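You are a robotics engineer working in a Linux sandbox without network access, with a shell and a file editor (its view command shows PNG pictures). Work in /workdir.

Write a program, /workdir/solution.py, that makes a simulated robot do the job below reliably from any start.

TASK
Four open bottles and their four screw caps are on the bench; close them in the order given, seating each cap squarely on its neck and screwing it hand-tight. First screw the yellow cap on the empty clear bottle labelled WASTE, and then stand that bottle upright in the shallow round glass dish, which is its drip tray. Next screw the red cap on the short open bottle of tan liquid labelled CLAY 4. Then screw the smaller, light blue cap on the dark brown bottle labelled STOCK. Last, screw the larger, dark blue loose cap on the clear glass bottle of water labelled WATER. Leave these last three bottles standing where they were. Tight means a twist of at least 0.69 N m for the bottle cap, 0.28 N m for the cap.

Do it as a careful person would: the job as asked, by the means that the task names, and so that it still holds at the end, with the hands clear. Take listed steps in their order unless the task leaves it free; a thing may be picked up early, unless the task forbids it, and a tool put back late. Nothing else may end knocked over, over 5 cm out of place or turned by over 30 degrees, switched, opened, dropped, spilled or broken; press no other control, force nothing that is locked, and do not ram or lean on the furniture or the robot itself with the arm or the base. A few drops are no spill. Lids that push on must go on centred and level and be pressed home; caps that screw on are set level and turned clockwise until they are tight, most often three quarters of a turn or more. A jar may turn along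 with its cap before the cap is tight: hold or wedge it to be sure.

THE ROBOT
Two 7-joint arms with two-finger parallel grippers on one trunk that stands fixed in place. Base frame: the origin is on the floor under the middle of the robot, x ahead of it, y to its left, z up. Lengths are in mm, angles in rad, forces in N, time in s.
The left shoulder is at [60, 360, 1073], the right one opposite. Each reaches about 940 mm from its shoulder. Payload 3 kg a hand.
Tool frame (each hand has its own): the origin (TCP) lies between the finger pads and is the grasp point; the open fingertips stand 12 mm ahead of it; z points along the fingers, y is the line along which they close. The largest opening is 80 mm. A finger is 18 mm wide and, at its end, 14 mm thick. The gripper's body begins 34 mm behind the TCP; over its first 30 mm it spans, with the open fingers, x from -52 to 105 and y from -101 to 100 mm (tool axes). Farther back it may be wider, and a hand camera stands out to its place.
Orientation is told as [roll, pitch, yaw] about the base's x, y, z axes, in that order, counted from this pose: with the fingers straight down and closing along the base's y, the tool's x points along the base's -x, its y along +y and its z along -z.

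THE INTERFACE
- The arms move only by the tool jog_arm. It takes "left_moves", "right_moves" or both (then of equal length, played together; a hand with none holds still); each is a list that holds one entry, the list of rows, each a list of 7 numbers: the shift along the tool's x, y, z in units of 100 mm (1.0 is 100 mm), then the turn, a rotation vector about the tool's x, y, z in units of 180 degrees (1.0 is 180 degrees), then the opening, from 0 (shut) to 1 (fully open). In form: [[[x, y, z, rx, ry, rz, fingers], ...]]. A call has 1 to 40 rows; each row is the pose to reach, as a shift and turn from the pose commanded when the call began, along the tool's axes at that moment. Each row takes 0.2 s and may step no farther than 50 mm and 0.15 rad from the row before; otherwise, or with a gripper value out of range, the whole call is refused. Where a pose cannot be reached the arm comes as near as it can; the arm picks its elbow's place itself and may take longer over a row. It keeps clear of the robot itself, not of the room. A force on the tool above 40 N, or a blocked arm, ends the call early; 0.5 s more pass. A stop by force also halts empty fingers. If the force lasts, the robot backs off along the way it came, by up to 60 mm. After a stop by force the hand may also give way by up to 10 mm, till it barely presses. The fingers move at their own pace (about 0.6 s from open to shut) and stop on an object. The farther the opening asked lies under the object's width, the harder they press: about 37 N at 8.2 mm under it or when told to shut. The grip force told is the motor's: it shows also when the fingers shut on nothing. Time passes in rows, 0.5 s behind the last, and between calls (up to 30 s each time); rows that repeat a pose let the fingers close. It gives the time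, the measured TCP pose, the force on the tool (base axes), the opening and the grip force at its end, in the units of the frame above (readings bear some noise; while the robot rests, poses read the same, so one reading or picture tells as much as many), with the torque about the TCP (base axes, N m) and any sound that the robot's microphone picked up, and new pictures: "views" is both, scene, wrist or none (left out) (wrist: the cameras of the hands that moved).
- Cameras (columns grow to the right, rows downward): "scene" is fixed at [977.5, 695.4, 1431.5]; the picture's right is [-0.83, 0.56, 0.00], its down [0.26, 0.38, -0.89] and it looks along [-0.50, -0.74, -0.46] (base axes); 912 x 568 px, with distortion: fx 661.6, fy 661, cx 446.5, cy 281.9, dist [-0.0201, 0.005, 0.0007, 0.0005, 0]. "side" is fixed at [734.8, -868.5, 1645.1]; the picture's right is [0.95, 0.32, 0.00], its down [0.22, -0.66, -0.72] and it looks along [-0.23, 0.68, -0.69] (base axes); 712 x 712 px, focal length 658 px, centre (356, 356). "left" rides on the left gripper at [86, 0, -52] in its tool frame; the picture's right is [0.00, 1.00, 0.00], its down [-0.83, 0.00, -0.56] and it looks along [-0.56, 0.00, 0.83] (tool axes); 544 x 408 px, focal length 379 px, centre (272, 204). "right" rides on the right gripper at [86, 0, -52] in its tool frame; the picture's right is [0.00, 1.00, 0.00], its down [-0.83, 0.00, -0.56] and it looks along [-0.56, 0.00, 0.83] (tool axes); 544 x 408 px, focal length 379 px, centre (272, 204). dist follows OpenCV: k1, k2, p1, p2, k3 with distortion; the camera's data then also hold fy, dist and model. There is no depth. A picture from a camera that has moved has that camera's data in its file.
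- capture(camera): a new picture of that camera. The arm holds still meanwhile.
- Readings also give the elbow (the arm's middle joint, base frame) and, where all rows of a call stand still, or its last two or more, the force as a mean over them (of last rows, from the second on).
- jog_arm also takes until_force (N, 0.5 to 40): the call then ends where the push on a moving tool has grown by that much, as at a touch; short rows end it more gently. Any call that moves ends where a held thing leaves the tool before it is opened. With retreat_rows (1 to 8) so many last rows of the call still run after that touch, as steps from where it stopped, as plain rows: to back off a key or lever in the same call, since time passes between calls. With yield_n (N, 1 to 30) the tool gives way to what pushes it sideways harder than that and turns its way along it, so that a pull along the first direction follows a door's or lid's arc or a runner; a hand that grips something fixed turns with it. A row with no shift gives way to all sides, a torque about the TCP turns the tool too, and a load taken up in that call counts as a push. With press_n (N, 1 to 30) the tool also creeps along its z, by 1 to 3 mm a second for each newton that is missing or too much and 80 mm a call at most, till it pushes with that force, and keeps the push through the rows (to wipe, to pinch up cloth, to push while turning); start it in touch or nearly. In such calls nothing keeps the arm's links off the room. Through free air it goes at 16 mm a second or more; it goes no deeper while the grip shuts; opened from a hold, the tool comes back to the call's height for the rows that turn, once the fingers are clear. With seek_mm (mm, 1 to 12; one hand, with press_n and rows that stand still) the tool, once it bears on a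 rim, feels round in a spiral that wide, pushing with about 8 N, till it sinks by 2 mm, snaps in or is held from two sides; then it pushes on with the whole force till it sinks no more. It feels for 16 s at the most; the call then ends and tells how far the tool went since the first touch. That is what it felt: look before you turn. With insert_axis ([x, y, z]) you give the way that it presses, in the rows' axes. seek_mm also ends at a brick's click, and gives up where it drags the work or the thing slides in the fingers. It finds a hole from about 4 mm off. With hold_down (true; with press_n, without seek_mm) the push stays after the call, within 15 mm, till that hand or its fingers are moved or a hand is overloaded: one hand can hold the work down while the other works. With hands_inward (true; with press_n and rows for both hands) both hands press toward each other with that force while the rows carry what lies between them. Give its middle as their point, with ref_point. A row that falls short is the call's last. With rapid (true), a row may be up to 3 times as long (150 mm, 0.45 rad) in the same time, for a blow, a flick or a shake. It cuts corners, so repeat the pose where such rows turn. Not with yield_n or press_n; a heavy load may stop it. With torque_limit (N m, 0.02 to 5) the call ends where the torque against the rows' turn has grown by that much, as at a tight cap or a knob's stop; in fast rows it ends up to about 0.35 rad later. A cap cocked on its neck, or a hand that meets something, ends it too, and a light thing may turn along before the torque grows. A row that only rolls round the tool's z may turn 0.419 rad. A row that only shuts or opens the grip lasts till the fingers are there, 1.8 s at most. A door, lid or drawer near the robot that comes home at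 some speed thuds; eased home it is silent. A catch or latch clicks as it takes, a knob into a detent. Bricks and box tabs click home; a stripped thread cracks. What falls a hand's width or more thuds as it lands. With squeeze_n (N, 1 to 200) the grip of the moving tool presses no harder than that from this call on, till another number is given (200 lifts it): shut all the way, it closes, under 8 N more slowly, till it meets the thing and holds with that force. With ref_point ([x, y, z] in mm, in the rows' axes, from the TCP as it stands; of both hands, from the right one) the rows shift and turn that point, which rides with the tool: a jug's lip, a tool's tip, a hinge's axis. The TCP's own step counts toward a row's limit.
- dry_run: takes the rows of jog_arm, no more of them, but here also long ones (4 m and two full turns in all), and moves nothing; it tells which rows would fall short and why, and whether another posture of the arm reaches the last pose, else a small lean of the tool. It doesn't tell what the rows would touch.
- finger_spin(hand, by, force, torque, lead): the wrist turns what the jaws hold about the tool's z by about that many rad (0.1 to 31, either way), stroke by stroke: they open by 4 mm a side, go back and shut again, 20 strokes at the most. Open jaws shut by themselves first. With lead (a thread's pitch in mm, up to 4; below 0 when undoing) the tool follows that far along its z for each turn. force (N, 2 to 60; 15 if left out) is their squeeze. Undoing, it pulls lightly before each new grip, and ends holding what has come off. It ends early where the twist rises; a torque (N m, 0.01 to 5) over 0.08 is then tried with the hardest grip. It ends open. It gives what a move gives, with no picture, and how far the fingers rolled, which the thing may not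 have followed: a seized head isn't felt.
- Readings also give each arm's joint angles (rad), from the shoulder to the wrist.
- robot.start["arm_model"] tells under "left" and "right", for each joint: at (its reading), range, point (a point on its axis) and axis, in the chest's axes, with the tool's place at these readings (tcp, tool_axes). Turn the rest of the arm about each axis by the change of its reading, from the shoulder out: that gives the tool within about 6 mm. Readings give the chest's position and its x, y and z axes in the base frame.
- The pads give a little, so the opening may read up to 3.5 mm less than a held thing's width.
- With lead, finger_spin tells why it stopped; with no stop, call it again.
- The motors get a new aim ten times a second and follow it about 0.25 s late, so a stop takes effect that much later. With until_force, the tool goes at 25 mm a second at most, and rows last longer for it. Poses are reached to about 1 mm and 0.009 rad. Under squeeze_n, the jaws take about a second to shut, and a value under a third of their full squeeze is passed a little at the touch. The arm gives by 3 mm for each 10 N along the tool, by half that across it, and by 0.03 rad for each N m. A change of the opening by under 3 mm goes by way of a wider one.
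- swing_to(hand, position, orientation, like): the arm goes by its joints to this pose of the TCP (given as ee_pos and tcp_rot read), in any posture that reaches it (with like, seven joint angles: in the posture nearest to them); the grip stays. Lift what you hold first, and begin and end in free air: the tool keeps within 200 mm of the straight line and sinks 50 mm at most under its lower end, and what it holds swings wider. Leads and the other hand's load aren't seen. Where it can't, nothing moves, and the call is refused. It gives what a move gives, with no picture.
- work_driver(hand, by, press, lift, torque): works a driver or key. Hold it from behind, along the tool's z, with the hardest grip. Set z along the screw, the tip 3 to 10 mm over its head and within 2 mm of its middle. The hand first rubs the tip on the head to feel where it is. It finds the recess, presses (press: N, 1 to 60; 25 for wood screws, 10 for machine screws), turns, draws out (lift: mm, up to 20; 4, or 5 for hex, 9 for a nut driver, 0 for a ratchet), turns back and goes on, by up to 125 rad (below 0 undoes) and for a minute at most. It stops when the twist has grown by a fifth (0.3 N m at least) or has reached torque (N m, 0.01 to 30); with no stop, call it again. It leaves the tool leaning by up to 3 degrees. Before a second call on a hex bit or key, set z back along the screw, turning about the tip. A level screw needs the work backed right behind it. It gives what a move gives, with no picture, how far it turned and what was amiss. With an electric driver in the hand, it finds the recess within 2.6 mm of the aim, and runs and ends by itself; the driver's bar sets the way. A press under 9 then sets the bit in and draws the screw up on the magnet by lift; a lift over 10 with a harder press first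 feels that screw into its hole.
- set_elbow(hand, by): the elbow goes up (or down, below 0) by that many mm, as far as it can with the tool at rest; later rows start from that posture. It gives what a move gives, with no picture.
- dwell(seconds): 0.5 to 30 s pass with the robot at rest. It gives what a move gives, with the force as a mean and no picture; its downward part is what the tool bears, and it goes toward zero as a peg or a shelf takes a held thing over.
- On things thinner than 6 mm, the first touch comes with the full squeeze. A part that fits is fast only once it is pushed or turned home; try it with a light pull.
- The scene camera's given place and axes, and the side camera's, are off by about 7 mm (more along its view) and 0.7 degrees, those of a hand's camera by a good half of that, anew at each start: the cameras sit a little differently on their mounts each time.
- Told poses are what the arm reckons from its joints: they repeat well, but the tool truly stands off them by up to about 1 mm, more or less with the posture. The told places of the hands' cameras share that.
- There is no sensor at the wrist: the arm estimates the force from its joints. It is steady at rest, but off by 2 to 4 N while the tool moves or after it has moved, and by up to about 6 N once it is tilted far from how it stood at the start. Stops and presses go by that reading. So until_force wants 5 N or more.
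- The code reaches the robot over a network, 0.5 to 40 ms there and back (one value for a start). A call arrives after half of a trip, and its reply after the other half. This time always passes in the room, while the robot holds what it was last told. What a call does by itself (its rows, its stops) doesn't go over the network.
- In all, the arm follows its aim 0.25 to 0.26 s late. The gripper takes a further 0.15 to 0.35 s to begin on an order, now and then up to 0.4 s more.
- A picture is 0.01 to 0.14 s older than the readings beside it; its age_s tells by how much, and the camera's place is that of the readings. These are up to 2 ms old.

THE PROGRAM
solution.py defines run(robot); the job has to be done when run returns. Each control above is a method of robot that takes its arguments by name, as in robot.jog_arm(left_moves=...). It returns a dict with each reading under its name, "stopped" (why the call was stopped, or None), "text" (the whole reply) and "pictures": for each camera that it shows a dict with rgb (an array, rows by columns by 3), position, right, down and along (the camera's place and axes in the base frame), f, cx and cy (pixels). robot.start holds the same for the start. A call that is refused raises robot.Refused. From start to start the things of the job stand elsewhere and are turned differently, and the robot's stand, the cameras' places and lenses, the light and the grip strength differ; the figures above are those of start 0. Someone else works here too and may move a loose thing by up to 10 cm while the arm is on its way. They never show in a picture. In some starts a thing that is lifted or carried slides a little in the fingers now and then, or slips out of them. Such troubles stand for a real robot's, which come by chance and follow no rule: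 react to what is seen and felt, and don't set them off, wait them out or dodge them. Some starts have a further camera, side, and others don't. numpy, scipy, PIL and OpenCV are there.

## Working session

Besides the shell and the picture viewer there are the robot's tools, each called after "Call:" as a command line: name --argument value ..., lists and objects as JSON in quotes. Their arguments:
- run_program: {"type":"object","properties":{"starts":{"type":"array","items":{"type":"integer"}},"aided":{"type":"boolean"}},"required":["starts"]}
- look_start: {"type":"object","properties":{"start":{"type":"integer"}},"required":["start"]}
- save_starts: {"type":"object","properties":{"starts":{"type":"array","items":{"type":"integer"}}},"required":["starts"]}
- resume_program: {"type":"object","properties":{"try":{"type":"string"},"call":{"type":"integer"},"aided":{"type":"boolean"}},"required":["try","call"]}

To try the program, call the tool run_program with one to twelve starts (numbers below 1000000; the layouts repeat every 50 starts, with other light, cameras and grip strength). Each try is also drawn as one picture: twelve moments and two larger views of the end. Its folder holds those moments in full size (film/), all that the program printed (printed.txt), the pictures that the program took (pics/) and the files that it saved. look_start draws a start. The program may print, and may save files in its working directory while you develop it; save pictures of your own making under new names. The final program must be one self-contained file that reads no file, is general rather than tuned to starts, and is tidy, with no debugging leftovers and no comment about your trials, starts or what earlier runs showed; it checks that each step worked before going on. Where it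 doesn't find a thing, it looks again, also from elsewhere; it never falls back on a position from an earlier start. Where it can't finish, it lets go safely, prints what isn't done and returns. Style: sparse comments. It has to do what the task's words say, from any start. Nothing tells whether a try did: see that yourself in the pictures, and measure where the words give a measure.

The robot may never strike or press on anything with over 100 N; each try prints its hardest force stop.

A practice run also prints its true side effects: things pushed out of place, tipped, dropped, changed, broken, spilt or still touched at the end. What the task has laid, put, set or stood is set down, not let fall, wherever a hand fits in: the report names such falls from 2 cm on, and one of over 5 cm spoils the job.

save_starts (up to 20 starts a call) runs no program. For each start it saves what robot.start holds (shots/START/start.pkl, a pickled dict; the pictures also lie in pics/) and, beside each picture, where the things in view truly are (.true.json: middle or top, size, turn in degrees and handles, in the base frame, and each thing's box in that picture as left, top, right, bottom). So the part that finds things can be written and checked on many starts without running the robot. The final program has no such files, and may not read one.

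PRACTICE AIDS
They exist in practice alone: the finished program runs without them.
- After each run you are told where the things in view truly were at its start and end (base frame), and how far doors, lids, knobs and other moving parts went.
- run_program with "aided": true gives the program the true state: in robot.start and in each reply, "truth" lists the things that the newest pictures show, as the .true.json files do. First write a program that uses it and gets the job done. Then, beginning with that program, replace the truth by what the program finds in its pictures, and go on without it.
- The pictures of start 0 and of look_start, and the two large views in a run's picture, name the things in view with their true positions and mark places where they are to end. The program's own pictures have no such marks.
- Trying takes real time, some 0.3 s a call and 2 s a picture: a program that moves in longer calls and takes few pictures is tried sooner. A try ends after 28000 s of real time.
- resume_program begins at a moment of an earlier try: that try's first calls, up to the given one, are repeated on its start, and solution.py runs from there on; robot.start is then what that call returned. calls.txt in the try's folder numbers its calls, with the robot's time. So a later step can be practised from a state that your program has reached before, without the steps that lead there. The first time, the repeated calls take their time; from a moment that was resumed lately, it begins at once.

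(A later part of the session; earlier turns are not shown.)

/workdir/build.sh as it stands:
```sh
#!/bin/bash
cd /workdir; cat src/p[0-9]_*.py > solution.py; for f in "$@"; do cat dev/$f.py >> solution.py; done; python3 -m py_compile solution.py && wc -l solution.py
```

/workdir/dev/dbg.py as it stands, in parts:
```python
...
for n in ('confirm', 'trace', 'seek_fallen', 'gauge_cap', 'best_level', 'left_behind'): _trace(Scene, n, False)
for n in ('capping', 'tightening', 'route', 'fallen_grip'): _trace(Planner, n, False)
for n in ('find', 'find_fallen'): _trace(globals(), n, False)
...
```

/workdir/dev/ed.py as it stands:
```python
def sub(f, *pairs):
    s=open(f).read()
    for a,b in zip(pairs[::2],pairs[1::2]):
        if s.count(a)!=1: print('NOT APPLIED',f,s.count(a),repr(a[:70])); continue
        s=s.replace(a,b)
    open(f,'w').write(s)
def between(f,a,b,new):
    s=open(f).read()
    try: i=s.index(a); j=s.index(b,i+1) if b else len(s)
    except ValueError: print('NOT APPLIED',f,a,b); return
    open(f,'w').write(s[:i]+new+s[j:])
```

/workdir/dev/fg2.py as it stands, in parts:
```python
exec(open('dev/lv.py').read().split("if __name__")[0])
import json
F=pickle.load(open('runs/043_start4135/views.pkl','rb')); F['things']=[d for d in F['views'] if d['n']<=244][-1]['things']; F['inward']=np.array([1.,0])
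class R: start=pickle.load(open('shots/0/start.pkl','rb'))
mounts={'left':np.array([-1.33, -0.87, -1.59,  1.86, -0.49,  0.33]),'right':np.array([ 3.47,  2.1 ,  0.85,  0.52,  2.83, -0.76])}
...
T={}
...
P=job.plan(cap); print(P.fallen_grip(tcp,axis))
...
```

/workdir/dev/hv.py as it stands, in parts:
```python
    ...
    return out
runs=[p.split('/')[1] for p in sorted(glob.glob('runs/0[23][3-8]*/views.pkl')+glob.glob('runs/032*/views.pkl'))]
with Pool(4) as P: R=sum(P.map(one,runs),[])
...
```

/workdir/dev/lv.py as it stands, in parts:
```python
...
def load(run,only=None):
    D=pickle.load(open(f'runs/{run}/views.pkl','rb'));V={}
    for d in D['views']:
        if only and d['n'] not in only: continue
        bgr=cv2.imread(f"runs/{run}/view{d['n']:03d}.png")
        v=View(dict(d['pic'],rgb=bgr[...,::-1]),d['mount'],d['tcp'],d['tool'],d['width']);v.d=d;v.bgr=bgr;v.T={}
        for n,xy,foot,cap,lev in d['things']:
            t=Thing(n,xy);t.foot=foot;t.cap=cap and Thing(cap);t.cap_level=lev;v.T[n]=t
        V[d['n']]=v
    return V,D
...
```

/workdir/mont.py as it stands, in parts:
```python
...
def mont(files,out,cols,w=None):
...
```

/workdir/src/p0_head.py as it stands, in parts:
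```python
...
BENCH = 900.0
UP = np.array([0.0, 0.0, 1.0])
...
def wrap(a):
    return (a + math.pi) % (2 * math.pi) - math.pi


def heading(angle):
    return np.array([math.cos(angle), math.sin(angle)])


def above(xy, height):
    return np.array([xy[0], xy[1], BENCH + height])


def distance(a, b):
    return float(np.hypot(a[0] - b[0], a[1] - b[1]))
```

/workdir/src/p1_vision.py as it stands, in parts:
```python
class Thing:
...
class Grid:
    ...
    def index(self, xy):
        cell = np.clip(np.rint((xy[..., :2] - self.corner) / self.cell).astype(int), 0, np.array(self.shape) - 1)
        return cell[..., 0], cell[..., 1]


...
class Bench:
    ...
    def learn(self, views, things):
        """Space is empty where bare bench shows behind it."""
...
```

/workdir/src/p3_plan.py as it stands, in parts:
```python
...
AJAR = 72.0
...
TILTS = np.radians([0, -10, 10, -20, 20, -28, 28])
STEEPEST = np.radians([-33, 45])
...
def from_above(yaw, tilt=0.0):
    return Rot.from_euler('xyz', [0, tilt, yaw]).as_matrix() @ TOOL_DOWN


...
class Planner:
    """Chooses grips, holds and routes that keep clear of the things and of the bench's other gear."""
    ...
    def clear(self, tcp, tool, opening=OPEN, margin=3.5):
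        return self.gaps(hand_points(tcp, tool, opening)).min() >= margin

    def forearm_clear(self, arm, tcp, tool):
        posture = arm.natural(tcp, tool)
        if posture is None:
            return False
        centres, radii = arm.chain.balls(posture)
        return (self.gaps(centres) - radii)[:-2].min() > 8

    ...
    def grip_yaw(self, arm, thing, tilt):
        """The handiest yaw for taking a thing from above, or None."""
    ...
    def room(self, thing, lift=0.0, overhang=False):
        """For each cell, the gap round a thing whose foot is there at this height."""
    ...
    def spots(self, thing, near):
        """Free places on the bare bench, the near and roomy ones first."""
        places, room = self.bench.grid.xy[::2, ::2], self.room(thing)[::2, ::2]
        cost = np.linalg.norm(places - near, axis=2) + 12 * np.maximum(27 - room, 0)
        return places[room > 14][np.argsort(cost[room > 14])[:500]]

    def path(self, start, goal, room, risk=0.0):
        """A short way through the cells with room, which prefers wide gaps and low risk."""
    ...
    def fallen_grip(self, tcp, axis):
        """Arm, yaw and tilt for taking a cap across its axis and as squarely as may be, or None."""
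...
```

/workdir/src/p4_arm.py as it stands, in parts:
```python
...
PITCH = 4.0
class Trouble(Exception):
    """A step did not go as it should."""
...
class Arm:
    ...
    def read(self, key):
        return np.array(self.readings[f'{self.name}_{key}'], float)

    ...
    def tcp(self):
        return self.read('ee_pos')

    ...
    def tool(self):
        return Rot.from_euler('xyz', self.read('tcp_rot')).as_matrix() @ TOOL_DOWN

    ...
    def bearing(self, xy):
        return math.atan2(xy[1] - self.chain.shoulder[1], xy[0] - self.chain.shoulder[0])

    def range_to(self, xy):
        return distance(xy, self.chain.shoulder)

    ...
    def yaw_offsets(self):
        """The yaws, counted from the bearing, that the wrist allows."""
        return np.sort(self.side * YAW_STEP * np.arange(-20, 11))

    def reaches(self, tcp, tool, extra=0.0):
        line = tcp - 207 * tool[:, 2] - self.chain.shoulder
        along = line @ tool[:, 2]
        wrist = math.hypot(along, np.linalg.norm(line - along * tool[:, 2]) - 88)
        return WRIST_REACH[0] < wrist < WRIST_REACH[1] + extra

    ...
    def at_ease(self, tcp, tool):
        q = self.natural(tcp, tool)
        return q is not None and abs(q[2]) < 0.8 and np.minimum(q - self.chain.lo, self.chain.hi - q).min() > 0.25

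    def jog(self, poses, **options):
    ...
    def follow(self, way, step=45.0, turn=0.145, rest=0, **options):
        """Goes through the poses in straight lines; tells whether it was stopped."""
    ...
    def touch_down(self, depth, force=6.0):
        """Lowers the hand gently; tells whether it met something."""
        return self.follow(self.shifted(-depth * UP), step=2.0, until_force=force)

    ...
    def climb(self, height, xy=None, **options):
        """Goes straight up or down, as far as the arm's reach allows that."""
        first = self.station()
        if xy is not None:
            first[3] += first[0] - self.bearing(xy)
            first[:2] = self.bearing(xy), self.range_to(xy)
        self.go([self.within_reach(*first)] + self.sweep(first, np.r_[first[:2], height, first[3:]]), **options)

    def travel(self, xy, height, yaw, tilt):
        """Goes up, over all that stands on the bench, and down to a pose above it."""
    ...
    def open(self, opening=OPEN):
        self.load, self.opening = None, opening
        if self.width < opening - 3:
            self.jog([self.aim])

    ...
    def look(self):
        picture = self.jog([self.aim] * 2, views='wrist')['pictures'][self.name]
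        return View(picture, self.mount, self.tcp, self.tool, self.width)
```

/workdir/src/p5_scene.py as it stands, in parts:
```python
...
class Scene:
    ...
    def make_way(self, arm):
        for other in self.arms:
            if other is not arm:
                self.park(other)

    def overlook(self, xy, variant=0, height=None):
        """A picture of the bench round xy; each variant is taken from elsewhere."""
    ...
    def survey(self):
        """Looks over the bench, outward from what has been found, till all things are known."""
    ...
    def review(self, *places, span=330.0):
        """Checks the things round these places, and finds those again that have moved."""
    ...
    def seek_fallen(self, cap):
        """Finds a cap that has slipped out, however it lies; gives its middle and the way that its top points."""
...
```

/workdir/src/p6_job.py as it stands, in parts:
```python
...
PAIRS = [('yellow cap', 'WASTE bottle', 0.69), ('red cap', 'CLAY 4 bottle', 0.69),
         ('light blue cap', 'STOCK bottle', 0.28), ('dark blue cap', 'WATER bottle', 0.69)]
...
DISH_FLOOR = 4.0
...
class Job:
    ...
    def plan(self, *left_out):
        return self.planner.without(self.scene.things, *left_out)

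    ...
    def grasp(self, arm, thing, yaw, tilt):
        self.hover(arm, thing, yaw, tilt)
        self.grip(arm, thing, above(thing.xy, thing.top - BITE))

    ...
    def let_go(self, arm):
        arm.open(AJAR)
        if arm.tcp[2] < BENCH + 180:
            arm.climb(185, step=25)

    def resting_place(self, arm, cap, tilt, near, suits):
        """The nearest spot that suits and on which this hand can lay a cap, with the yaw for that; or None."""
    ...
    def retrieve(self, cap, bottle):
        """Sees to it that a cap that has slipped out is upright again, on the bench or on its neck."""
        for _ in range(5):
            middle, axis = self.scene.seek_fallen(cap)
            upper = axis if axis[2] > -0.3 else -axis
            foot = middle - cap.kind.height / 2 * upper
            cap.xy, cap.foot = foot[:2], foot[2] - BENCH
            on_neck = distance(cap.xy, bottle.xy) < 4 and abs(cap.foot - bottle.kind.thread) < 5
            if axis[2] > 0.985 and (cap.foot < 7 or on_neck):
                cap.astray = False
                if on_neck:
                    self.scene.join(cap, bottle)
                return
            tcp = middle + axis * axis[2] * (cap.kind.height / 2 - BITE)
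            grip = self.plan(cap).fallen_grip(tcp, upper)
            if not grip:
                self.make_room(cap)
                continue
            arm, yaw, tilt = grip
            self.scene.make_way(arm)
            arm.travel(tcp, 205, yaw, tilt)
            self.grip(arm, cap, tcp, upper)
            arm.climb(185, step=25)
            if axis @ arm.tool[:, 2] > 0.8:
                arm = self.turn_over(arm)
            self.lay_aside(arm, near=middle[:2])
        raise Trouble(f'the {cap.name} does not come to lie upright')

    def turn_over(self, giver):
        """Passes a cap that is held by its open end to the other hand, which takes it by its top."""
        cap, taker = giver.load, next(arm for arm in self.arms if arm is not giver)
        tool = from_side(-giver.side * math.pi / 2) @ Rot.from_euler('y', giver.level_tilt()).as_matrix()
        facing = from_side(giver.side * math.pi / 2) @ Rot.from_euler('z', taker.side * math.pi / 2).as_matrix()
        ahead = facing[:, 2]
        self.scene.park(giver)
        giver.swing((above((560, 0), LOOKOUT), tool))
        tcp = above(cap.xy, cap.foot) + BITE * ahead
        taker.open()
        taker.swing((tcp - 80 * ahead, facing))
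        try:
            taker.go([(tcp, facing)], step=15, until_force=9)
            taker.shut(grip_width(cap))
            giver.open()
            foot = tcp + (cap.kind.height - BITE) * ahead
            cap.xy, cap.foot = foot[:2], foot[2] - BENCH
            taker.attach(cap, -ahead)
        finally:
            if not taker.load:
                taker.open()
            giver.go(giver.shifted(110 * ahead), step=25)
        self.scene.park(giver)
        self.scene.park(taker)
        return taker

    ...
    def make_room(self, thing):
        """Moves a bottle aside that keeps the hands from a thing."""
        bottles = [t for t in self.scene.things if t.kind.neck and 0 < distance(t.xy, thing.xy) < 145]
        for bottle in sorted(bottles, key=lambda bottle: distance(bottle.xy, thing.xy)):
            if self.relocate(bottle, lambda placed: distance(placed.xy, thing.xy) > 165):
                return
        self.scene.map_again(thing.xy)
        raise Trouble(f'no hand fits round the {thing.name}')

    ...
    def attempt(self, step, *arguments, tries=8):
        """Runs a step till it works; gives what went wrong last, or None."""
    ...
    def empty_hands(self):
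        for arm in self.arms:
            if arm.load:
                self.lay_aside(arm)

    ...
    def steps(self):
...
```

```bash
cd /workdir; awk 'NR>=276 && NR<=310' runs/042_start4135/calls.txt | tr '\n' ';'; cat > dev/st4135.py <<'E'


def setup(robot, water):
    job = Job(robot); S = job.scene; N = S.named
    job.arms[0].mount[:] = [-1.33, -0.87, -1.59, 1.86, -0.49, 0.33]; job.arms[1].mount[:] = [3.47, 2.1, 0.85, 0.52, 2.83, -0.76]
    for n, xy in {'WASTE bottle': (657, -396), 'dish': (657, -396), 'CLAY 4 bottle': (535, 112), 'STOCK bottle': (657, -101), 'WATER bottle': water, 'dark blue cap': (570, -230), 'light blue cap': (674, -261)}.items():
        N[n].xy = np.array(xy, float); S.things.append(N[n])
    for c, b, _ in PAIRS[:2]:
        N[b].cap, N[b].cap_level, N[b].threaded = N[c], N[b].kind.thread - PITCH, True
    N['WASTE bottle'].foot = DISH_FLOOR; N['dish'].occupied = True; N['light blue cap'].astray = True
    for a in job.arms: a.opening = a.width
    views = [S.overlook(np.array([680., y])) for y in (240, 60, -60, -240, -440)] + [S.overlook(np.array([680., y]), k) for y in (-260, -50) for k in (1, 3, 2)]
    S.bench.learn(views, S.things)
    return job
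E
cat > dev/e20.py <<'E'


def run(robot):
    job = setup(robot, (760, -69)); S = job.scene; cap = S.named['light blue cap']
    for want in (35, 60, 45, 90, 70):
        middle, axis = S.seek_fallen(cap); cap.xy = middle[:2]
        arm = job.arms[1]; a = math.atan2(axis[1], axis[0]); P = job.plan(cap)
        opts = [(abs(abs(math.degrees(wrap(2 * (arm.bearing(middle) + o - a)) / 2)) - want) + 5 * abs(t) + abs(o), arm.bearing(middle) + o, t) for o in arm.yaw_offsets() for t in TILTS
                if P.clear(middle, from_above(arm.bearing(middle) + o, t), AJAR) and arm.at_ease(middle, from_above(arm.bearing(middle) + o, t))]
        _, yaw, tilt = min(opts)
        arm.travel(middle, 205, yaw, tilt); arm.opening = AJAR
        arm.climb(middle[2] - BENCH, middle, until_force=9)
        arm.opening = 0.0; arm.jog([arm.aim]); w = arm.width; arm.jog([arm.aim] * 4)
        print('cap', middle.round(1), axis.round(2), 'axis', round(math.degrees(a)), 'yaw', round(math.degrees(yaw)), 'tilt', round(math.degrees(tilt)), 'mis', round(math.degrees(wrap(2 * (yaw - a)) / 2)), 'width', w, arm.width)
        arm.look()
        job.let_go(arm)
    print(S.seek_fallen(cap))
E
./build.sh st4135 e20 dbg
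```

```text
276 538.6 s jog_arm;277 539.5 s jog_arm;278 545.5 s jog_arm;279 546.4 s jog_arm;280 548.9 s jog_arm;281 549.8 s jog_arm;282 552.4 s jog_arm;283 553.3 s jog_arm;284 556.2 s jog_arm;285 557.1 s jog_arm;286 561.4 s jog_arm;287 562.1 s jog_arm;288 563.1 s jog_arm;289 566.0 s jog_arm;290 566.9 s jog_arm;291 571.5 s jog_arm;292 574.0 s jog_arm;293 574.7 s jog_arm;294 575.6 s jog_arm;295 580.1 s jog_arm;296 581.6 s jog_arm;297 584.1 s jog_arm;298 585.0 s jog_arm;299 586.9 s jog_arm;300 587.8 s jog_arm;301 589.8 s jog_arm;302 590.7 s jog_arm;303 593.2 s jog_arm;304 594.1 s jog_arm;305 600.1 s jog_arm;306 601.0 s jog_arm;307 603.6 s jog_arm;308 604.3 s jog_arm;309 605.2 s jog_arm;310 607.8 s jog_arm;2031 solution.py
```

Call:
resume_program --try "042_start4135" --call 450

```text
start 4135: the program ran to its end; ended at 1216 s after 143 calls; force stops 0; side effects: none; picture: runs/044_start4135/film.png
truly, at the start (base frame, mm): waste bottle middle [615.0, 3.0, 970.0], turned 14.0 degrees; petri dish middle [657.0, -396.0, 907.0], turned -69.0 degrees; sample bottle middle [536.0, 114.0, 957.0], turned -17.0 degrees; lab bottle middle [657.0, -101.0, 968.0], turned -167.0 degrees; water bottle middle [700.0, -204.0, 970.0], turned -61.0 degrees; bottle cap middle [580.0, 230.0, 915.0], turned -90.0 degrees; bottle cap middle [570.0, -230.0, 913.0], turned -90.0 degrees; bottle cap middle [650.0, 310.0, 913.0], turned -90.0 degrees; long capillary tube middle [823.0, -396.0, 1072.0]; medium capillary tube middle [850.0, -280.0, 1072.0]; cap middle [570.0, -110.0, 913.0], turned -90.0 degrees; green capillary tube middle [834.0, -343.0, 1037.0]; gas manifold middle [821.0, -265.0, 994.0], turned -90.0 degrees
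truly, at the end (base frame, mm): waste bottle middle [656.0, -396.0, 974.0], turned -33.0 degrees; petri dish middle [657.0, -396.0, 907.0], turned -69.0 degrees; sample bottle middle [535.0, 112.0, 957.0], turned -25.0 degrees; lab bottle middle [657.0, -101.0, 968.0], turned -167.0 degrees; water bottle middle [760.0, -69.0, 970.0], turned -52.0 degrees; bottle cap middle [656.0, -396.0, 1034.0], turned -89.0 degrees; cap middle [637.0, -287.0, 924.0], turned -45.0 degrees; bottle cap middle [570.0, -230.0, 913.0], turned -90.0 degrees; long capillary tube middle [823.0, -396.0, 1072.0]; medium capillary tube middle [850.0, -280.0, 1072.0]; green capillary tube middle [834.0, -343.0, 1037.0]; gas manifold middle [821.0, -265.0, 994.0], turned -90.0 degrees; vial head middle [861.0, -297.0, 1000.0], turned -90.0 degrees; vial head middle [847.0, -357.0, 995.0], turned -90.0 degrees; vial head middle [836.0, -418.0, 995.0], turned -90.0 degrees; vial head middle [869.0, -233.0, 998.0], turned -90.0 degrees
truly, parts that move: centrifuge mains switch turns from -12 (shut) to 12 (open) degrees: -12 at the start, -12 to -12 on the way, -12 at the end; centrifuge stop button slides from 0 (shut) to 3 (open) mm: -0 at the start, -0 to -0 on the way, -0 at the end; centrifuge start button slides from 0 (shut) to 3 (open) mm: -0 at the start, -0 to -0 on the way, -0 at the end; top drawer slides from 0 (shut) to 475 (open) mm: 0 at the start, 0 to 0 on the way, 0 at the end
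cap [ 674.  -260.9  923.5] [-0.82 -0.57 -0.  ] axis -145 yaw -21 tilt -20 mis -56 width 11.1 11.1
cap [ 671.  -266.4  923.4] [-0.33 -0.94  0.  ] axis -109 yaw -51 tilt -10 mis 58 width 12.9 12.7
cap [ 662.1 -273.6  923.2] [ 0.75  0.67 -0.  ] axis 42 yaw 158 tilt 28 mis -64 width 11.3 11.2
cap [ 658.5 -283.7  923.3] [ 0.44  0.9  -0.  ] axis 64 yaw -33 tilt -10 mis 84 width 12.6 12.5
cap [ 644.3 -283.2  923.7] [ 0.54  0.84 -0.  ] axis 57 yaw -52 tilt 0 mis 70 width 11.6 11.6
(array([ 637.19, -287.8 ,  923.47]), array([-0.71, -0.7 ,  0.  ]))
real 446 s, cpu 25 s, calls 143, views 52
```

```bash
cd /workdir; grep -n "w=1[123]\." runs/044_start4135/log.txt | cut -c1-190; python3 - <<'E'
import pickle,cv2,sys
sys.path.insert(0,'.'); import mont
D=pickle.load(open('runs/044_start4135/views.pkl','rb'))
ims=[cv2.imread(f"runs/044_start4135/view{d['n']:03d}.png") for d in D['views'] if d['width']<30]
mont.mont(ims,'v/m.png',3,400)
E
```

```text
66: 46 t= 994.0      jog r 1  p=[ 673.7 -260.8  923.9] r=[ -0.1 -20.2 -21. ] F=[0.7 0.1 1. ] M=[0.12 0.04 0.02] w=11.1 g=33.5 q3=0.1  (2.5s)
67: 47 t= 995.3      jog r 4  p=[ 673.6 -260.8  923.9] r=[ -0.1 -20.2 -21. ] F=[0.5 0.2 1.4] M=[0.12 0.01 0.03] w=11.1 g=33.8 q3=0.1  (2.2s)
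68: 48 t= 996.2      jog r 2 {'views': 'wrist'} p=[ 673.5 -260.8  924. ] r=[ -0.1 -20.1 -21. ] F=[0.5 0.3 1.7] M=[0.1  0.03 0.02] w=11.1 g=33.8 q3=0.1  (2.2s)
98: 68 t=1045.3      jog r 1  p=[ 672.  -265.7  926. ] r=[  0.   -9.9 -51.2] F=[-0.2  0.4  2.5] M=[ 0.07 -0.04  0.05] w=12.9 g=33.6 q3=-0.0  (2.6s)
99: 69 t=1046.6      jog r 4  p=[ 672.1 -265.9  926. ] r=[  0.   -9.9 -51.2] F=[-0.1 -0.2  2.8] M=[0.06 0.   0.05] w=12.7 g=34.3 q3=-0.0  (3.0s)
100: 70 t=1047.5      jog r 2 {'views': 'wrist'} p=[ 672.1 -266.   926.1] r=[  0.  -10.  -51.3] F=[ 0.  -0.1  2.8] M=[0.04 0.03 0.01] w=12.7 g=33.4 q3=-0.0  (2.5s)
127: 87 t=1088.0      jog r 1  p=[ 662.4 -273.5  924. ] r=[  0.   28.2 158.2] F=[-1.1  0.9  1.1] M=[-0.13 -0.12 -0.35] w=11.3 g=34.3 q3=-0.1  (2.2s)
128: 88 t=1089.3      jog r 4  p=[ 662.4 -273.3  924.1] r=[  0.   28.2 158.2] F=[-1.   0.8  1.3] M=[-0.1  -0.18 -0.37] w=11.2 g=34.0 q3=-0.1  (2.4s)
129: 89 t=1090.3      jog r 2 {'views': 'wrist'} p=[ 662.4 -273.3  924.1] r=[  0.   28.2 158.2] F=[-1.   1.1  1.5] M=[-0.17 -0.2  -0.35] w=11.2 g=34.6 q3=-0.1  (2.5s)
157:107 t=1138.4      jog r 1  p=[ 659.3 -283.5  924. ] r=[  0.2  -9.9 -32.9] F=[ 0.8 -0.9  0. ] M=[ 0.   -0.11  0.06] w=12.6 g=33.2 q3=-0.1  (2.0s)
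158:108 t=1139.8      jog r 4  p=[ 659.4 -283.2  923.8] r=[  0.2  -9.9 -32.9] F=[ 1.  -0.5  0.4] M=[ 0.   -0.06  0.04] w=12.5 g=34.1 q3=-0.1  (2.2s)
159:109 t=1140.7      jog r 2 {'views': 'wrist'} p=[ 659.4 -283.2  923.8] r=[  0.2  -9.9 -32.9] F=[ 1.  -0.4  0.5] M=[ 0.03 -0.08  0.03] w=12.5 g=34.3 q3=-0.1  (2.1s)
187:127 t=1186.1      jog r 1  p=[ 644.9 -283.1  924.6] r=[  0.1   0.1 -52.6] F=[ 1.5 -0.5  1.8] M=[ 0.15 -0.05  0.16] w=11.6 g=34.0 q3=-0.3  (2.0s)
188:128 t=1187.5      jog r 4  p=[ 644.9 -283.1  924.7] r=[  0.1   0.1 -52.6] F=[ 1.6 -0.4  2.2] M=[ 0.21 -0.02  0.09] w=11.6 g=33.7 q3=-0.3  (2.1s)
189:129 t=1188.4      jog r 2 {'views': 'wrist'} p=[ 644.9 -283.1  924.7] r=[  0.1   0.1 -52.6] F=[ 1.6 -0.6  2.1] M=[ 0.21 -0.02  0.09] w=11.5 g=33.7 q3=-0.3  (2.1s)
```

View /workdir/v/m.png

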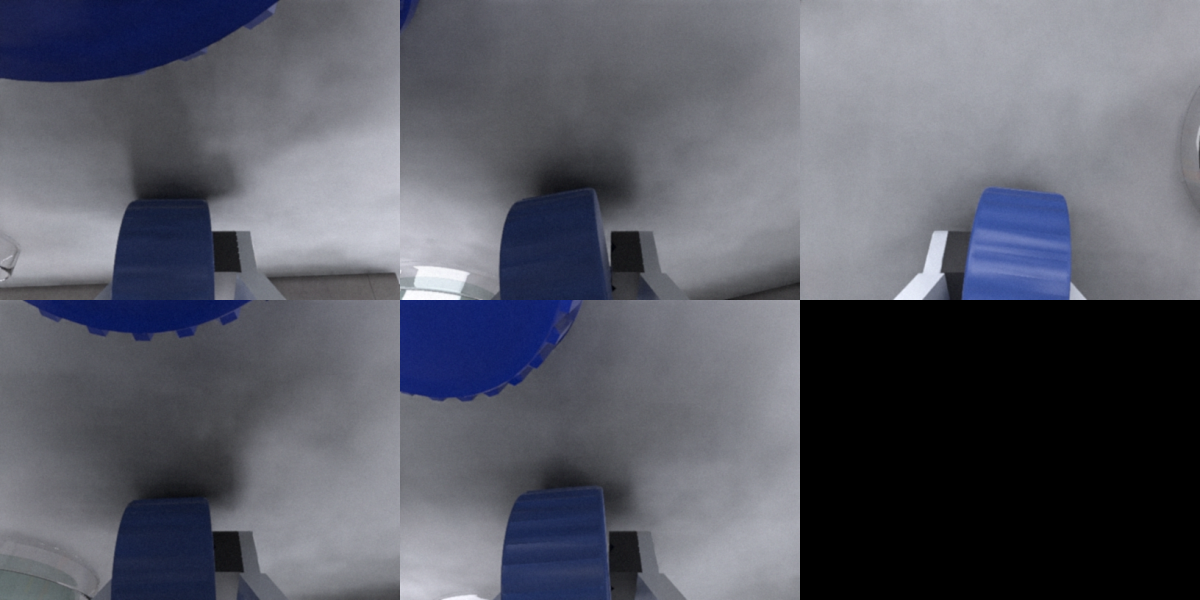

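```bash
cd /workdir; cat >> src/p3_plan.py <<'E'

    def sliding(self, cap, tcp, grip):
        """Poses that slide a lying cap, pinched from end to end, to where a hand fits across it; or None."""
        (arm, yaw, tilt), room, index = grip, self.room(cap), self.bench.grid.index
        least = min(room[index(tcp)], 8)
        for xy, turn in itertools.product(self.spots(cap, tcp[:2])[:150], (0.0, 0.5, -0.5, 1.0, -1.0, 1.5, -1.5)):
            way = [(tcp + share * np.r_[xy - tcp[:2], 0.0], from_above(yaw + share * turn, tilt))
                   for share in np.linspace(0, 1, 12)]
            end, axis = way[-1][0], way[-1][1][:, 1]
            free = all(room[index(p)] >= least and arm.reaches(p + 60 * UP, R) and self.clear(p, R, AJAR)
                       and arm.at_ease(p, R) and self.forearm_clear(arm, p, R) for p, R in way[::-1])
            if free and all(self.fallen_grip(end + shift * axis, axis) for shift in (-14, 14)):
                return way
        return None
E
python3 - <<'E'
exec(open('dev/ed.py').read())
sub('src/p6_job.py',"""            if not grip:
                self.make_room(cap)
                continue
""","""            if not grip:
                if middle[2] > BENCH + 40 or not self.slide_out(cap, middle):
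                    self.make_room(cap)
                continue
""",
"""    def turn_over(self, giver):""",'''    def slide_out(self, cap, middle):
        """Pinches a cap that lies in a tight place and slides it to a better one; tells whether there is a way."""
        grip = self.plan(cap).fallen_grip(middle, UP)
        way = grip and self.plan(cap).sliding(cap, middle, grip)
        if not way:
            return False
        arm, yaw, tilt = grip
        self.scene.make_way(arm)
        arm.travel(middle, 205, yaw, tilt)
        arm.opening = AJAR
        arm.climb(middle[2] - BENCH, middle, until_force=9)
        arm.opening = 0.0
        arm.jog([arm.aim])
        arm.follow(way, step=8, turn=0.07, until_force=9)
        cap.xy = arm.tcp[:2]
        self.let_go(arm)
        return True

    def turn_over(self, giver):''',
"distance(t.xy, thing.xy) < 145]","distance(t.xy, thing.xy) < 158]")
E
cat >> dev/fg2.py <<'E'
  for water in ((760,-69),(700,-204)):
    T['WATER bottle'].xy=np.array(water,float); t0=time.time()
    g=P.fallen_grip(middle,UP); print(g and np.degrees(g[1:])); w=g and P.sliding(cap,middle,g); print(w and (w[-1][0],w[-1][1][:,1]),time.time()-t0)
E
OMP_NUM_THREADS=1 python3 dev/fg2.py | tail -4
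```

```text
[-40.82   0.  ]
(array([ 660.  , -250.  ,  923.71]), array([0.94, 0.35, 0.  ])) 0.4658024311065674
None
None 0.1064605712890625
```

```bash
cd /workdir; cat > dev/e21.py <<'E'


def run(robot):
    job = setup(robot, (760, -69)); N = job.scene.named
    job.homes[N['WATER bottle']] = np.array([700., -204]), job.arms[1]
    for step in list(job.steps())[7:]:
        fault = job.attempt(*step[1:])
        if fault: print('Stopped', fault); break
    job.attempt(job.withdraw, tries=2)
E
./build.sh st4135 e21 dbg
```

```text
2056 solution.py
```

Call:
resume_program --try "042_start4135" --call 450

```text
start 4135: the program ran to its end; ended at 1581 s after 321 calls; force stops 0; side effects: none; picture: runs/045_start4135/film.png
truly, at the start (base frame, mm): waste bottle middle [615.0, 3.0, 970.0], turned 14.0 degrees; petri dish middle [657.0, -396.0, 907.0], turned -69.0 degrees; sample bottle middle [536.0, 114.0, 957.0], turned -17.0 degrees; lab bottle middle [657.0, -101.0, 968.0], turned -167.0 degrees; water bottle middle [700.0, -204.0, 970.0], turned -61.0 degrees; bottle cap middle [580.0, 230.0, 915.0], turned -90.0 degrees; bottle cap middle [570.0, -230.0, 913.0], turned -90.0 degrees; bottle cap middle [650.0, 310.0, 913.0], turned -90.0 degrees; long capillary tube middle [823.0, -396.0, 1072.0]; medium capillary tube middle [850.0, -280.0, 1072.0]; cap middle [570.0, -110.0, 913.0], turned -90.0 degrees; green capillary tube middle [834.0, -343.0, 1037.0]; gas manifold middle [821.0, -265.0, 994.0], turned -90.0 degrees
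truly, at the end (base frame, mm): waste bottle middle [656.0, -396.0, 974.0], turned -33.0 degrees; petri dish middle [657.0, -396.0, 907.0], turned -69.0 degrees; sample bottle middle [535.0, 112.0, 957.0], turned -25.0 degrees; lab bottle middle [654.0, -100.0, 968.0], turned -168.0 degrees; water bottle middle [700.0, -203.0, 970.0], turned -64.0 degrees
truly, parts that move: centrifuge mains switch turns from -12 (shut) to 12 (open) degrees: -12 at the start, -12 to -12 on the way, -12 at the end; top drawer slides from 0 (shut) to 475 (open) mm: 0 at the start, 0 to 0 on the way, 0 at the end
The light blue cap is tight at about 0.56 N m.
The dark blue cap is tight at about 1.07 N m.
!! 289 carry the WATER bottle slipped out of the fingers
Trying again: the WATER bottle slipped out of the fingers.
real 967 s, cpu 23 s, calls 321, views 69
```

```bash
cd /workdir; grep -v "      jog\|      swi" runs/045_start4135/log.txt | grep -v "overlook\|confirm .*True\|find_fallen\|= find \|= trace" | cut -c1-170 | awk '!/fallen_grip/ || c++<4' | head -60; grep -A12 ">> slide_out" runs/045_start4135/log.txt | grep jog | cut -c1-190
```

```text
 27 t= 949.3 >> placing WASTE bottle@[ 657. -396.]^4.0
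 27 t= 949.3 >> placing CLAY 4 bottle@[535. 112.]^0.0
 27 t= 949.3 >> placing STOCK bottle@[ 657. -101.]^0.0
 27 t= 949.3 >> placing WATER bottle@[760. -69.]^0.0
 27 t= 949.3 >> placing WASTE bottle@[ 657. -396.]^4.0
 27 t= 949.3 >> placing CLAY 4 bottle@[535. 112.]^0.0
 27 t= 949.3 >> placing STOCK bottle@[ 657. -101.]^0.0
 27 t= 949.3 >> put_on light blue cap@[ 674. -261.]^0.0 STOCK bottle@[ 657. -101.]^0.0
 27 t= 949.3 >> review [ 657. -101.] [ 674. -261.]
 31 t= 956.1 >> empty_hands 
 31 t= 956.1 >> retrieve light blue cap@[ 674. -261.]^0.0 STOCK bottle@[ 657.12 -101.51]^0.0
 43 t= 979.8   = seek_fallen light blue cap@[ 674. -261.]^0.0 -> ([ 673.89 -260.9   923.4 ], [-0.82 -0.57  0.  ]) 
 43 t= 979.8 >> slide_out light blue cap@[ 684.55 -253.46]^23.4 [ 673.89 -260.9   923.4 ]
 43 t= 979.8   = fallen_grip [ 673.89 -260.9   923.4 ] [0. 0. 1.] -> (right, 0.33, 0.00) 
 43 t= 979.8   = fallen_grip [ 664.6  -263.22  923.4 ] [-0.33  0.94  0.  ] -> (right, 1.91, 0.49) 
 43 t= 979.8   = fallen_grip [ 655.4  -236.78  923.4 ] [-0.33  0.94  0.  ] -> (right, 1.91, 0.00) 
 47 t= 997.1 >> let_go right
 61 t=1023.8   = seek_fallen light blue cap@[ 660.4 -251.3]^23.4 -> ([ 661.5  -253.63  923.38], [-0.82 -0.57 -0.  ]) 
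 61 t=1023.8   = fallen_grip [ 661.5  -253.63  923.38] [-0.82 -0.57 -0.  ] -> (right, 0.60, -0.17) 
 62 t=1029.8 >> grip right light blue cap@[ 672.19 -246.24]^23.4 [ 661.5  -253.63  923.38] [-0.82 -0.57 -0.  ]
 65 t=1041.2 >> lay_aside right
 65 t=1041.2 >> resting_place right light blue cap@[ 672.74 -246.64]^185.0 0.79 [ 661.5  -253.63] fn
 67 t=1048.2 >> set_down right
 69 t=1052.3 >> let_go right
 83 t=1082.2   = seek_fallen light blue cap@[ 672.79 -267.44]^0.0 -> ([ 679.96 -271.61  913.  ], [ 0. -0. -1.]) 
 85 t=1090.4 >> grip right light blue cap@[ 679.96 -271.61]^-0.0 [ 679.96 -271.61  919.  ] [-0.  0.  1.]
 88 t=1102.1 >> turn_over right
100 t=1129.3 >> lay_aside left
100 t=1129.3 >> resting_place left light blue cap@[470.43 490.16]^370.6 0.00 [ 679.96 -271.61] fn
103 t=1139.7 >> set_down left
105 t=1144.0 >> let_go left
119 t=1173.1   = seek_fallen light blue cap@[ 580.72 -150.47]^0.0 -> ([ 576.31 -149.65  913.  ], [ 0. -0.  1.]) 
119 t=1173.1 >> capping light blue cap@[ 576.31 -149.65]^0.0
119 t=1173.1   = capping light blue cap@[ 576.31 -149.65]^0.0 -> (1.26, Stroke(right tilt 0 83..-77)) 
119 t=1173.1 >> grasp right light blue cap@[ 576.31 -149.65]^0.0 1.26 0.00
119 t=1173.1 >> hover right light blue cap@[ 576.31 -149.65]^0.0 1.26 0.00
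123 t=1186.4 >> grip right light blue cap@[ 576.92 -148.68]^0.0 [ 576.92 -148.68  919.  ]
125 t=1195.5 >> seat Stroke(right tilt 0 83..-77) light blue cap@[ 576.64 -148.59]^0.0 STOCK bottle@[ 657.12 -101.51]^0.0
125 t=1195.5 >> hover right STOCK bottle@[ 657.12 -101.51]^0.0 1.46 0.00
127 t=1200.3   = gauge_cap right view127 -> True 
131 t=1206.9 >> start_thread Stroke(right tilt 0 83..-77) STOCK bottle@[ 656.43 -101.14]^0.0
137 t=1216.3 >> let_go right
139 t=1218.1 >> tighten STOCK bottle@[ 656.43 -101.14]^0.0 0.28
139 t=1218.1 >> review [ 656.43 -101.14]
143 t=1224.0   = tightening STOCK bottle@[ 654.87 -100.8 ]^0.0 [ 654.87 -100.8 ] -> (Hold(left az -10 h 58.0 so 58 q [ 1.19  0.67 -0.47  1.83 -2.29  0.87 -0.28]), Stroke(
143 t=1224.0 >> take_hold STOCK bottle@[ 654.87 -100.8 ]^0.0 Hold(left az -10 h 58.0 so 58 q [ 1.19  0.67 -0.47  1.83 -2.29  0.87 -0.28])
152 t=1247.3 >> turn_home STOCK bottle@[ 654.95 -100.36]^0.0 left Stroke(right tilt 0 44..-56) 0.28
179 t=1312.2 TIGHT [0.45 0.53 0.48 0.56]
180 t=1313.3 >> let_go right
183 t=1320.0 >> release_hold 
187 t=1329.1 >> put_back STOCK bottle@[ 654.95 -100.36]^0.0
187 t=1329.1 >> review [ 654.95 -100.36]
189 t=1332.9 >> put_on dark blue cap@[ 570.2  -230.47]^0.0 WATER bottle@[762.6  -69.57]^0.0
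189 t=1332.9 >> review [762.6  -69.57] [ 570.2  -230.47]
195 t=1344.4 >> empty_hands 
195 t=1344.4 >> capping dark blue cap@[ 569.89 -230.84]^0.0
195 t=1344.4   = capping dark blue cap@[ 569.89 -230.84]^0.0 -> (0.25, Stroke(right tilt 0 83..-77)) 
195 t=1344.4 >> grasp right dark blue cap@[ 569.89 -230.84]^0.0 0.25 0.00
195 t=1344.4 >> hover right dark blue cap@[ 569.89 -230.84]^0.0 0.25 0.00
197 t=1347.4 >> grip right dark blue cap@[ 570.69 -230.32]^0.0 [ 570.69 -230.32  919.  ]
 44 t= 986.5      jog r 21  p=[ 674.2 -262.1 1104.8] r=[-0.1  0.  19.2] F=[ 1.  -0.6  0.3] M=[ 0.26 -0.18  0.1 ] w=71.8 g=0.1 q3=0.1  (7.4s)
 45 t= 994.2      jog r 5 {'until_force': 9} p=[ 674.  -262.1  923.2] r=[-0.1  0.  19.4] F=[ 0.4 -1.3  0.2] M=[0.21 0.08 0.09] w=71.8 g=0.1 q3=0.2  (12.0s)
 46 t= 995.9      jog r 1  p=[ 674.1 -262.2  923.2] r=[-0.1  0.  19.3] F=[ 0.1 -1.1 -0.4] M=[ 0.18 -0.06  0.06] w=50.3 g=34.4 q3=0.2  (2.9s)
 47 t= 997.1      jog r 3 {'until_force': 9} p=[ 660.4 -251.3  923.1] r=[-0.1  0.  19.4] F=[ 1.9 -0.2 -0.9] M=[ 0.37  0.08 -0.13] w=50.3 g=34.0 q3=0.2  (2.6s)
 48 t= 998.2      jog r 1  p=[ 660.4 -251.3  923.1] r=[-0.1  0.  19.4] F=[ 2.  -0.2 -0.8] M=[ 0.28  0.06 -0.13] w=72.2 g=0.1 q3=0.2  (2.0s)
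 49 t=1000.1      jog r 7  p=[ 659.8 -251.1 1084.6] r=[-0.1  0.  19.3] F=[ 0.3  0.1 -1.7] M=[ 0.1  -0.01  0.09] w=72.2 g=0.0 q3=0.2  (3.0s)
 50 t=1001.8      jog r 6  p=[ 528.5 -276.4 1290.2] r=[ 0.2  6.8 10.5] F=[ 2.   0.2 -1.6] M=[0.09 0.2  0.  ] w=72.2 g=0.2 q3=0.2  (1.9s)
```

```bash
cd /workdir; python3 - <<'E'
exec(open('dev/ed.py').read())
between('src/p3_plan.py',"    def sliding(",None,'''    def sliding(self, cap, tcp, axis, grip):
        """Poses that slide a pinched cap over the bench to where a hand fits across its axis, or None."""
        (arm, yaw, tilt), room, index = grip, self.room(cap), self.bench.grid.index
        least = min(room[index(tcp)], 8)
        for xy, turn in itertools.product(self.spots(cap, tcp[:2])[:150], (0.0, 0.5, -0.5, 1.0, -1.0, 1.5, -1.5)):
            way = [(tcp + share * np.r_[xy - tcp[:2], 0.0], from_above(yaw + share * turn, tilt))
                   for share in np.linspace(0, 1, 12)]
            turned = Rot.from_rotvec(turn * UP).apply(axis)
            free = all(room[index(p)] >= least and arm.reaches(p + 60 * UP, R) and self.clear(p, R, AJAR)
                       and arm.at_ease(p, R) and self.forearm_clear(arm, p, R) for p, R in way[::-1])
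            if free and all(self.fallen_grip(way[-1][0] + shift * turned * [1, 1, 0], turned) for shift in (-14, 14)):
                return way
        return None
''')
between('src/p6_job.py',"    def slide_out(","    def turn_over(",'''    def slide_out(self, cap, middle, axis):
        """Pinches a cap that lies in a tight place and slides it to a better one; tells whether there is a way."""
        grip = self.plan(cap).fallen_grip(middle, UP)
        if not grip:
            return False
        arm, yaw, tilt = grip
        self.scene.make_way(arm)
        arm.travel(middle, 205, yaw, tilt)
        arm.opening = AJAR
        arm.climb(middle[2] - BENCH, middle, until_force=9)
        arm.opening = 0.0
        arm.jog([arm.aim])
        endwise = arm.width < cap.kind.height + 8
        way = self.plan(cap).sliding(cap, middle, arm.tool[:, 1] if endwise else axis, grip)
        if way:
            arm.follow(way, step=8, turn=0.07, until_force=9)
        cap.xy = arm.tcp[:2]
        self.let_go(arm)
        return bool(way)

''')
sub('src/p6_job.py',"self.slide_out(cap, middle):","self.slide_out(cap, middle, upper):")
sub('dev/fg2.py',"P.sliding(cap,middle,g)","P.sliding(cap,middle,axis,g)")
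E
OMP_NUM_THREADS=1 python3 dev/fg2.py | tail -4
cat > dev/fg3.py <<'E'
# how often is a cap that lies at a random place near the bottles recoverable?
exec(open('dev/lv.py').read().split("if __name__")[0])
from multiprocessing import Pool
class R: start=pickle.load(open('shots/0/start.pkl','rb'))
def one(run):
    rng=np.random.default_rng(sum(map(ord,run)))
    D=pickle.load(open(f'runs/{run}/views.pkl','rb')); job=Job(R); b=job.scene.bench; b.top,b.height=D['top'],D['height']; out=[]
    for name,bn,_ in PAIRS:
        ds=[d for d in D['views'] if d['load']==name]
        if not ds: continue
        T={}
        for n,xy,foot,cap,lev in ds[0]['things']:
            t=Thing(n,xy);t.foot=foot;t.cap=cap and Thing(cap);t.cap_level=lev;T[n]=t
        job.scene.things=list(T.values()); cap=T[name]; cap.foot=0; P=job.plan(cap); room=P.room(cap)
        k=0
        while k<6:
            xy=T[bn].xy+rng.normal(0,110,2)
            if room[b.grid.index(xy)]<0: continue
            k+=1; axis=np.r_[heading(rng.uniform(0,6.28)),0]; mid=above(xy,cap.kind.radius); cap.xy=xy; t0=time.time(); P=job.plan(cap)
            if P.fallen_grip(mid,axis): r='direct'
            else:
                g=P.fallen_grip(mid,UP); y=g and from_above(*g[1:])[:,1]
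                if g and P.sliding(cap,mid,y if abs(y@axis)>.55 else axis,g): r='slide'
                else:
                    near=[t for t in T.values() if t.kind.neck and distance(t.xy,xy)<158]
                    P=job.plan(cap,*near)
                    if P.fallen_grip(mid,axis): r='room'
                    else:
                        g=P.fallen_grip(mid,UP); y=g and from_above(*g[1:])[:,1]
                        r='room+slide' if g and P.sliding(cap,mid,y if abs(y@axis)>.55 else axis,g) else 'NONE slide' if g else 'NONE pinch'
            out.append((r,run,name,xy.round(),round(min(a.range_to(xy) for a in job.arms)),round(room[b.grid.index(xy)]),round(time.time()-t0,1)))
    return out
runs=[p.split('/')[1] for p in sorted(glob.glob('runs/032*/views.pkl'))]
with Pool(2) as Pl: A=sum(Pl.map(one,runs),[])
import collections; print(collections.Counter(a[0] for a in A), max(a[-1] for a in A))
for a in A:
    if 'NONE' in a[0]: print(a)
E
time OMP_NUM_THREADS=1 python3 dev/fg3.py
```

```text
[-40.82   0.  ]
(array([ 660.  , -250.  ,  923.71]), array([0.65, 0.76, 0.  ])) 0.3839280605316162
None
None 0.09232831001281738
Counter({'direct': 86, 'slide': 74, 'room': 63, 'room+slide': 42, 'NONE pinch': 23}) 3.6
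('NONE pinch', '032_start376', 'light blue cap', array([ 871., -128.]), 844, 2, 0.1)
('NONE pinch', '032_start501', 'yellow cap', array([886.,  34.]), 888, 37, 0.1)
('NONE pinch', '032_start501', 'red cap', array([850., -82.]), 838, 3, 0.1)
('NONE pinch', '032_start506', 'yellow cap', array([864.,  29.]), 869, 46, 0.1)
('NONE pinch', '032_start506', 'light blue cap', array([925., 157.]), 889, 35, 0.0)
('NONE pinch', '032_start509', 'yellow cap', array([814., -50.]), 815, 27, 0.1)
('NONE pinch', '032_start512', 'yellow cap', array([884.,  42.]), 883, 8, 0.0)
('NONE pinch', '032_start515', 'yellow cap', array([859., -23.]), 867, 71, 0.1)
('NONE pinch', '032_start515', 'light blue cap', array([963., -48.]), 955, 22, 0.0)
('NONE pinch', '032_start515', 'light blue cap', array([ 903., -115.]), 878, 22, 0.0)
('NONE pinch', '032_start517', 'yellow cap', array([849., 198.]), 805, 6, 0.1)
('NONE pinch', '032_start517', 'light blue cap', array([859., -16.]), 870, 13, 0.1)
('NONE pinch', '032_start517', 'light blue cap', array([910.,  83.]), 894, 22, 0.0)
('NONE pinch', '032_start520', 'red cap', array([906.,  56.]), 899, 16, 0.0)
('NONE pinch', '032_start523', 'dark blue cap', array([857., -57.]), 853, 16, 0.0)
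('NONE pinch', '032_start526', 'red cap', array([921.,  62.]), 911, 6, 0.0)
('NONE pinch', '032_start526', 'red cap', array([922., -34.]), 922, 6, 0.0)
('NONE pinch', '032_start526', 'dark blue cap', array([900.,  -6.]), 911, 27, 0.0)
('NONE pinch', '032_start528', 'red cap', array([957., 129.]), 926, 16, 0.0)
('NONE pinch', '032_start528', 'red cap', array([905., 156.]), 870, 8, 0.0)
('NONE pinch', '032_start528', 'light blue cap', array([901.,  91.]), 883, 36, 0.0)
('NONE pinch', '032_start528', 'light blue cap', array([960., 107.]), 935, 22, 0.0)
('NONE pinch', '032_start528', 'dark blue cap', array([940.,   9.]), 948, 35, 0.0)
real	0m54.092s
user	1m44.424s
sys	0m0.151s
```

```bash
cd /workdir; cat > dev/e22.py <<'E'


def run(robot):
    job = Job(robot); S = job.scene; N = S.named
    S.survey()
    rng = np.random.default_rng(int(abs(robot.start['left_ee_pos'][0]) * 10))
    spots = Planner.spots
    def topple(cap):
        S.review(cap.xy, span=200); job.empty_hands()
        arm = min(job.arms, key=lambda a: a.range_to(cap.xy))
        yaw = job.plan(cap).grip_yaw(arm, cap, STEEPEST[1])
        if yaw is None: raise Trouble('no steep grip')
        job.grasp(arm, cap, yaw, STEEPEST[1])
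        xy, yaw = job.resting_place(arm, cap, STEEPEST[0], cap.xy + [30, 0], lambda laid: True)
        arm.climb(185); arm.travel(xy, 185, yaw, STEEPEST[0]); arm.climb(60, xy, step=20); arm.touch_down(45); job.let_go(arm); cap.astray = True
    def slide(cap):
        middle, axis = S.seek_fallen(cap); cap.xy = middle[:2]
        print(cap.name, 'lies', middle.round(1), axis.round(2))
        if abs(axis[2]) > 0.9: return
        goal = middle[:2] + 60 * heading(rng.uniform(0, 6.28))
        Planner.spots = lambda self, thing, near: spots(self, thing, goal)
        try: print('  slid', job.slide_out(cap, middle, axis), cap.xy.round(1))
        finally: Planner.spots = spots
    for c, b in (('red cap', 'CLAY 4 bottle'), ('yellow cap', 'WASTE bottle')):
        if job.attempt(topple, N[c], tries=2): continue
        for _ in range(2): job.attempt(slide, N[c], tries=2)
        print('retrieve', job.attempt(job.retrieve, N[c], N[b], tries=2), N[c].xy.round(1))
    job.attempt(job.withdraw, tries=2)
E
sed -i "s/for n in ('capping', 'tightening', 'route', 'fallen_grip')/for n in ('capping', 'tightening', 'route', 'fallen_grip')/" dev/dbg.py; ./build.sh e22 dbg
```

```text
2063 solution.py
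```

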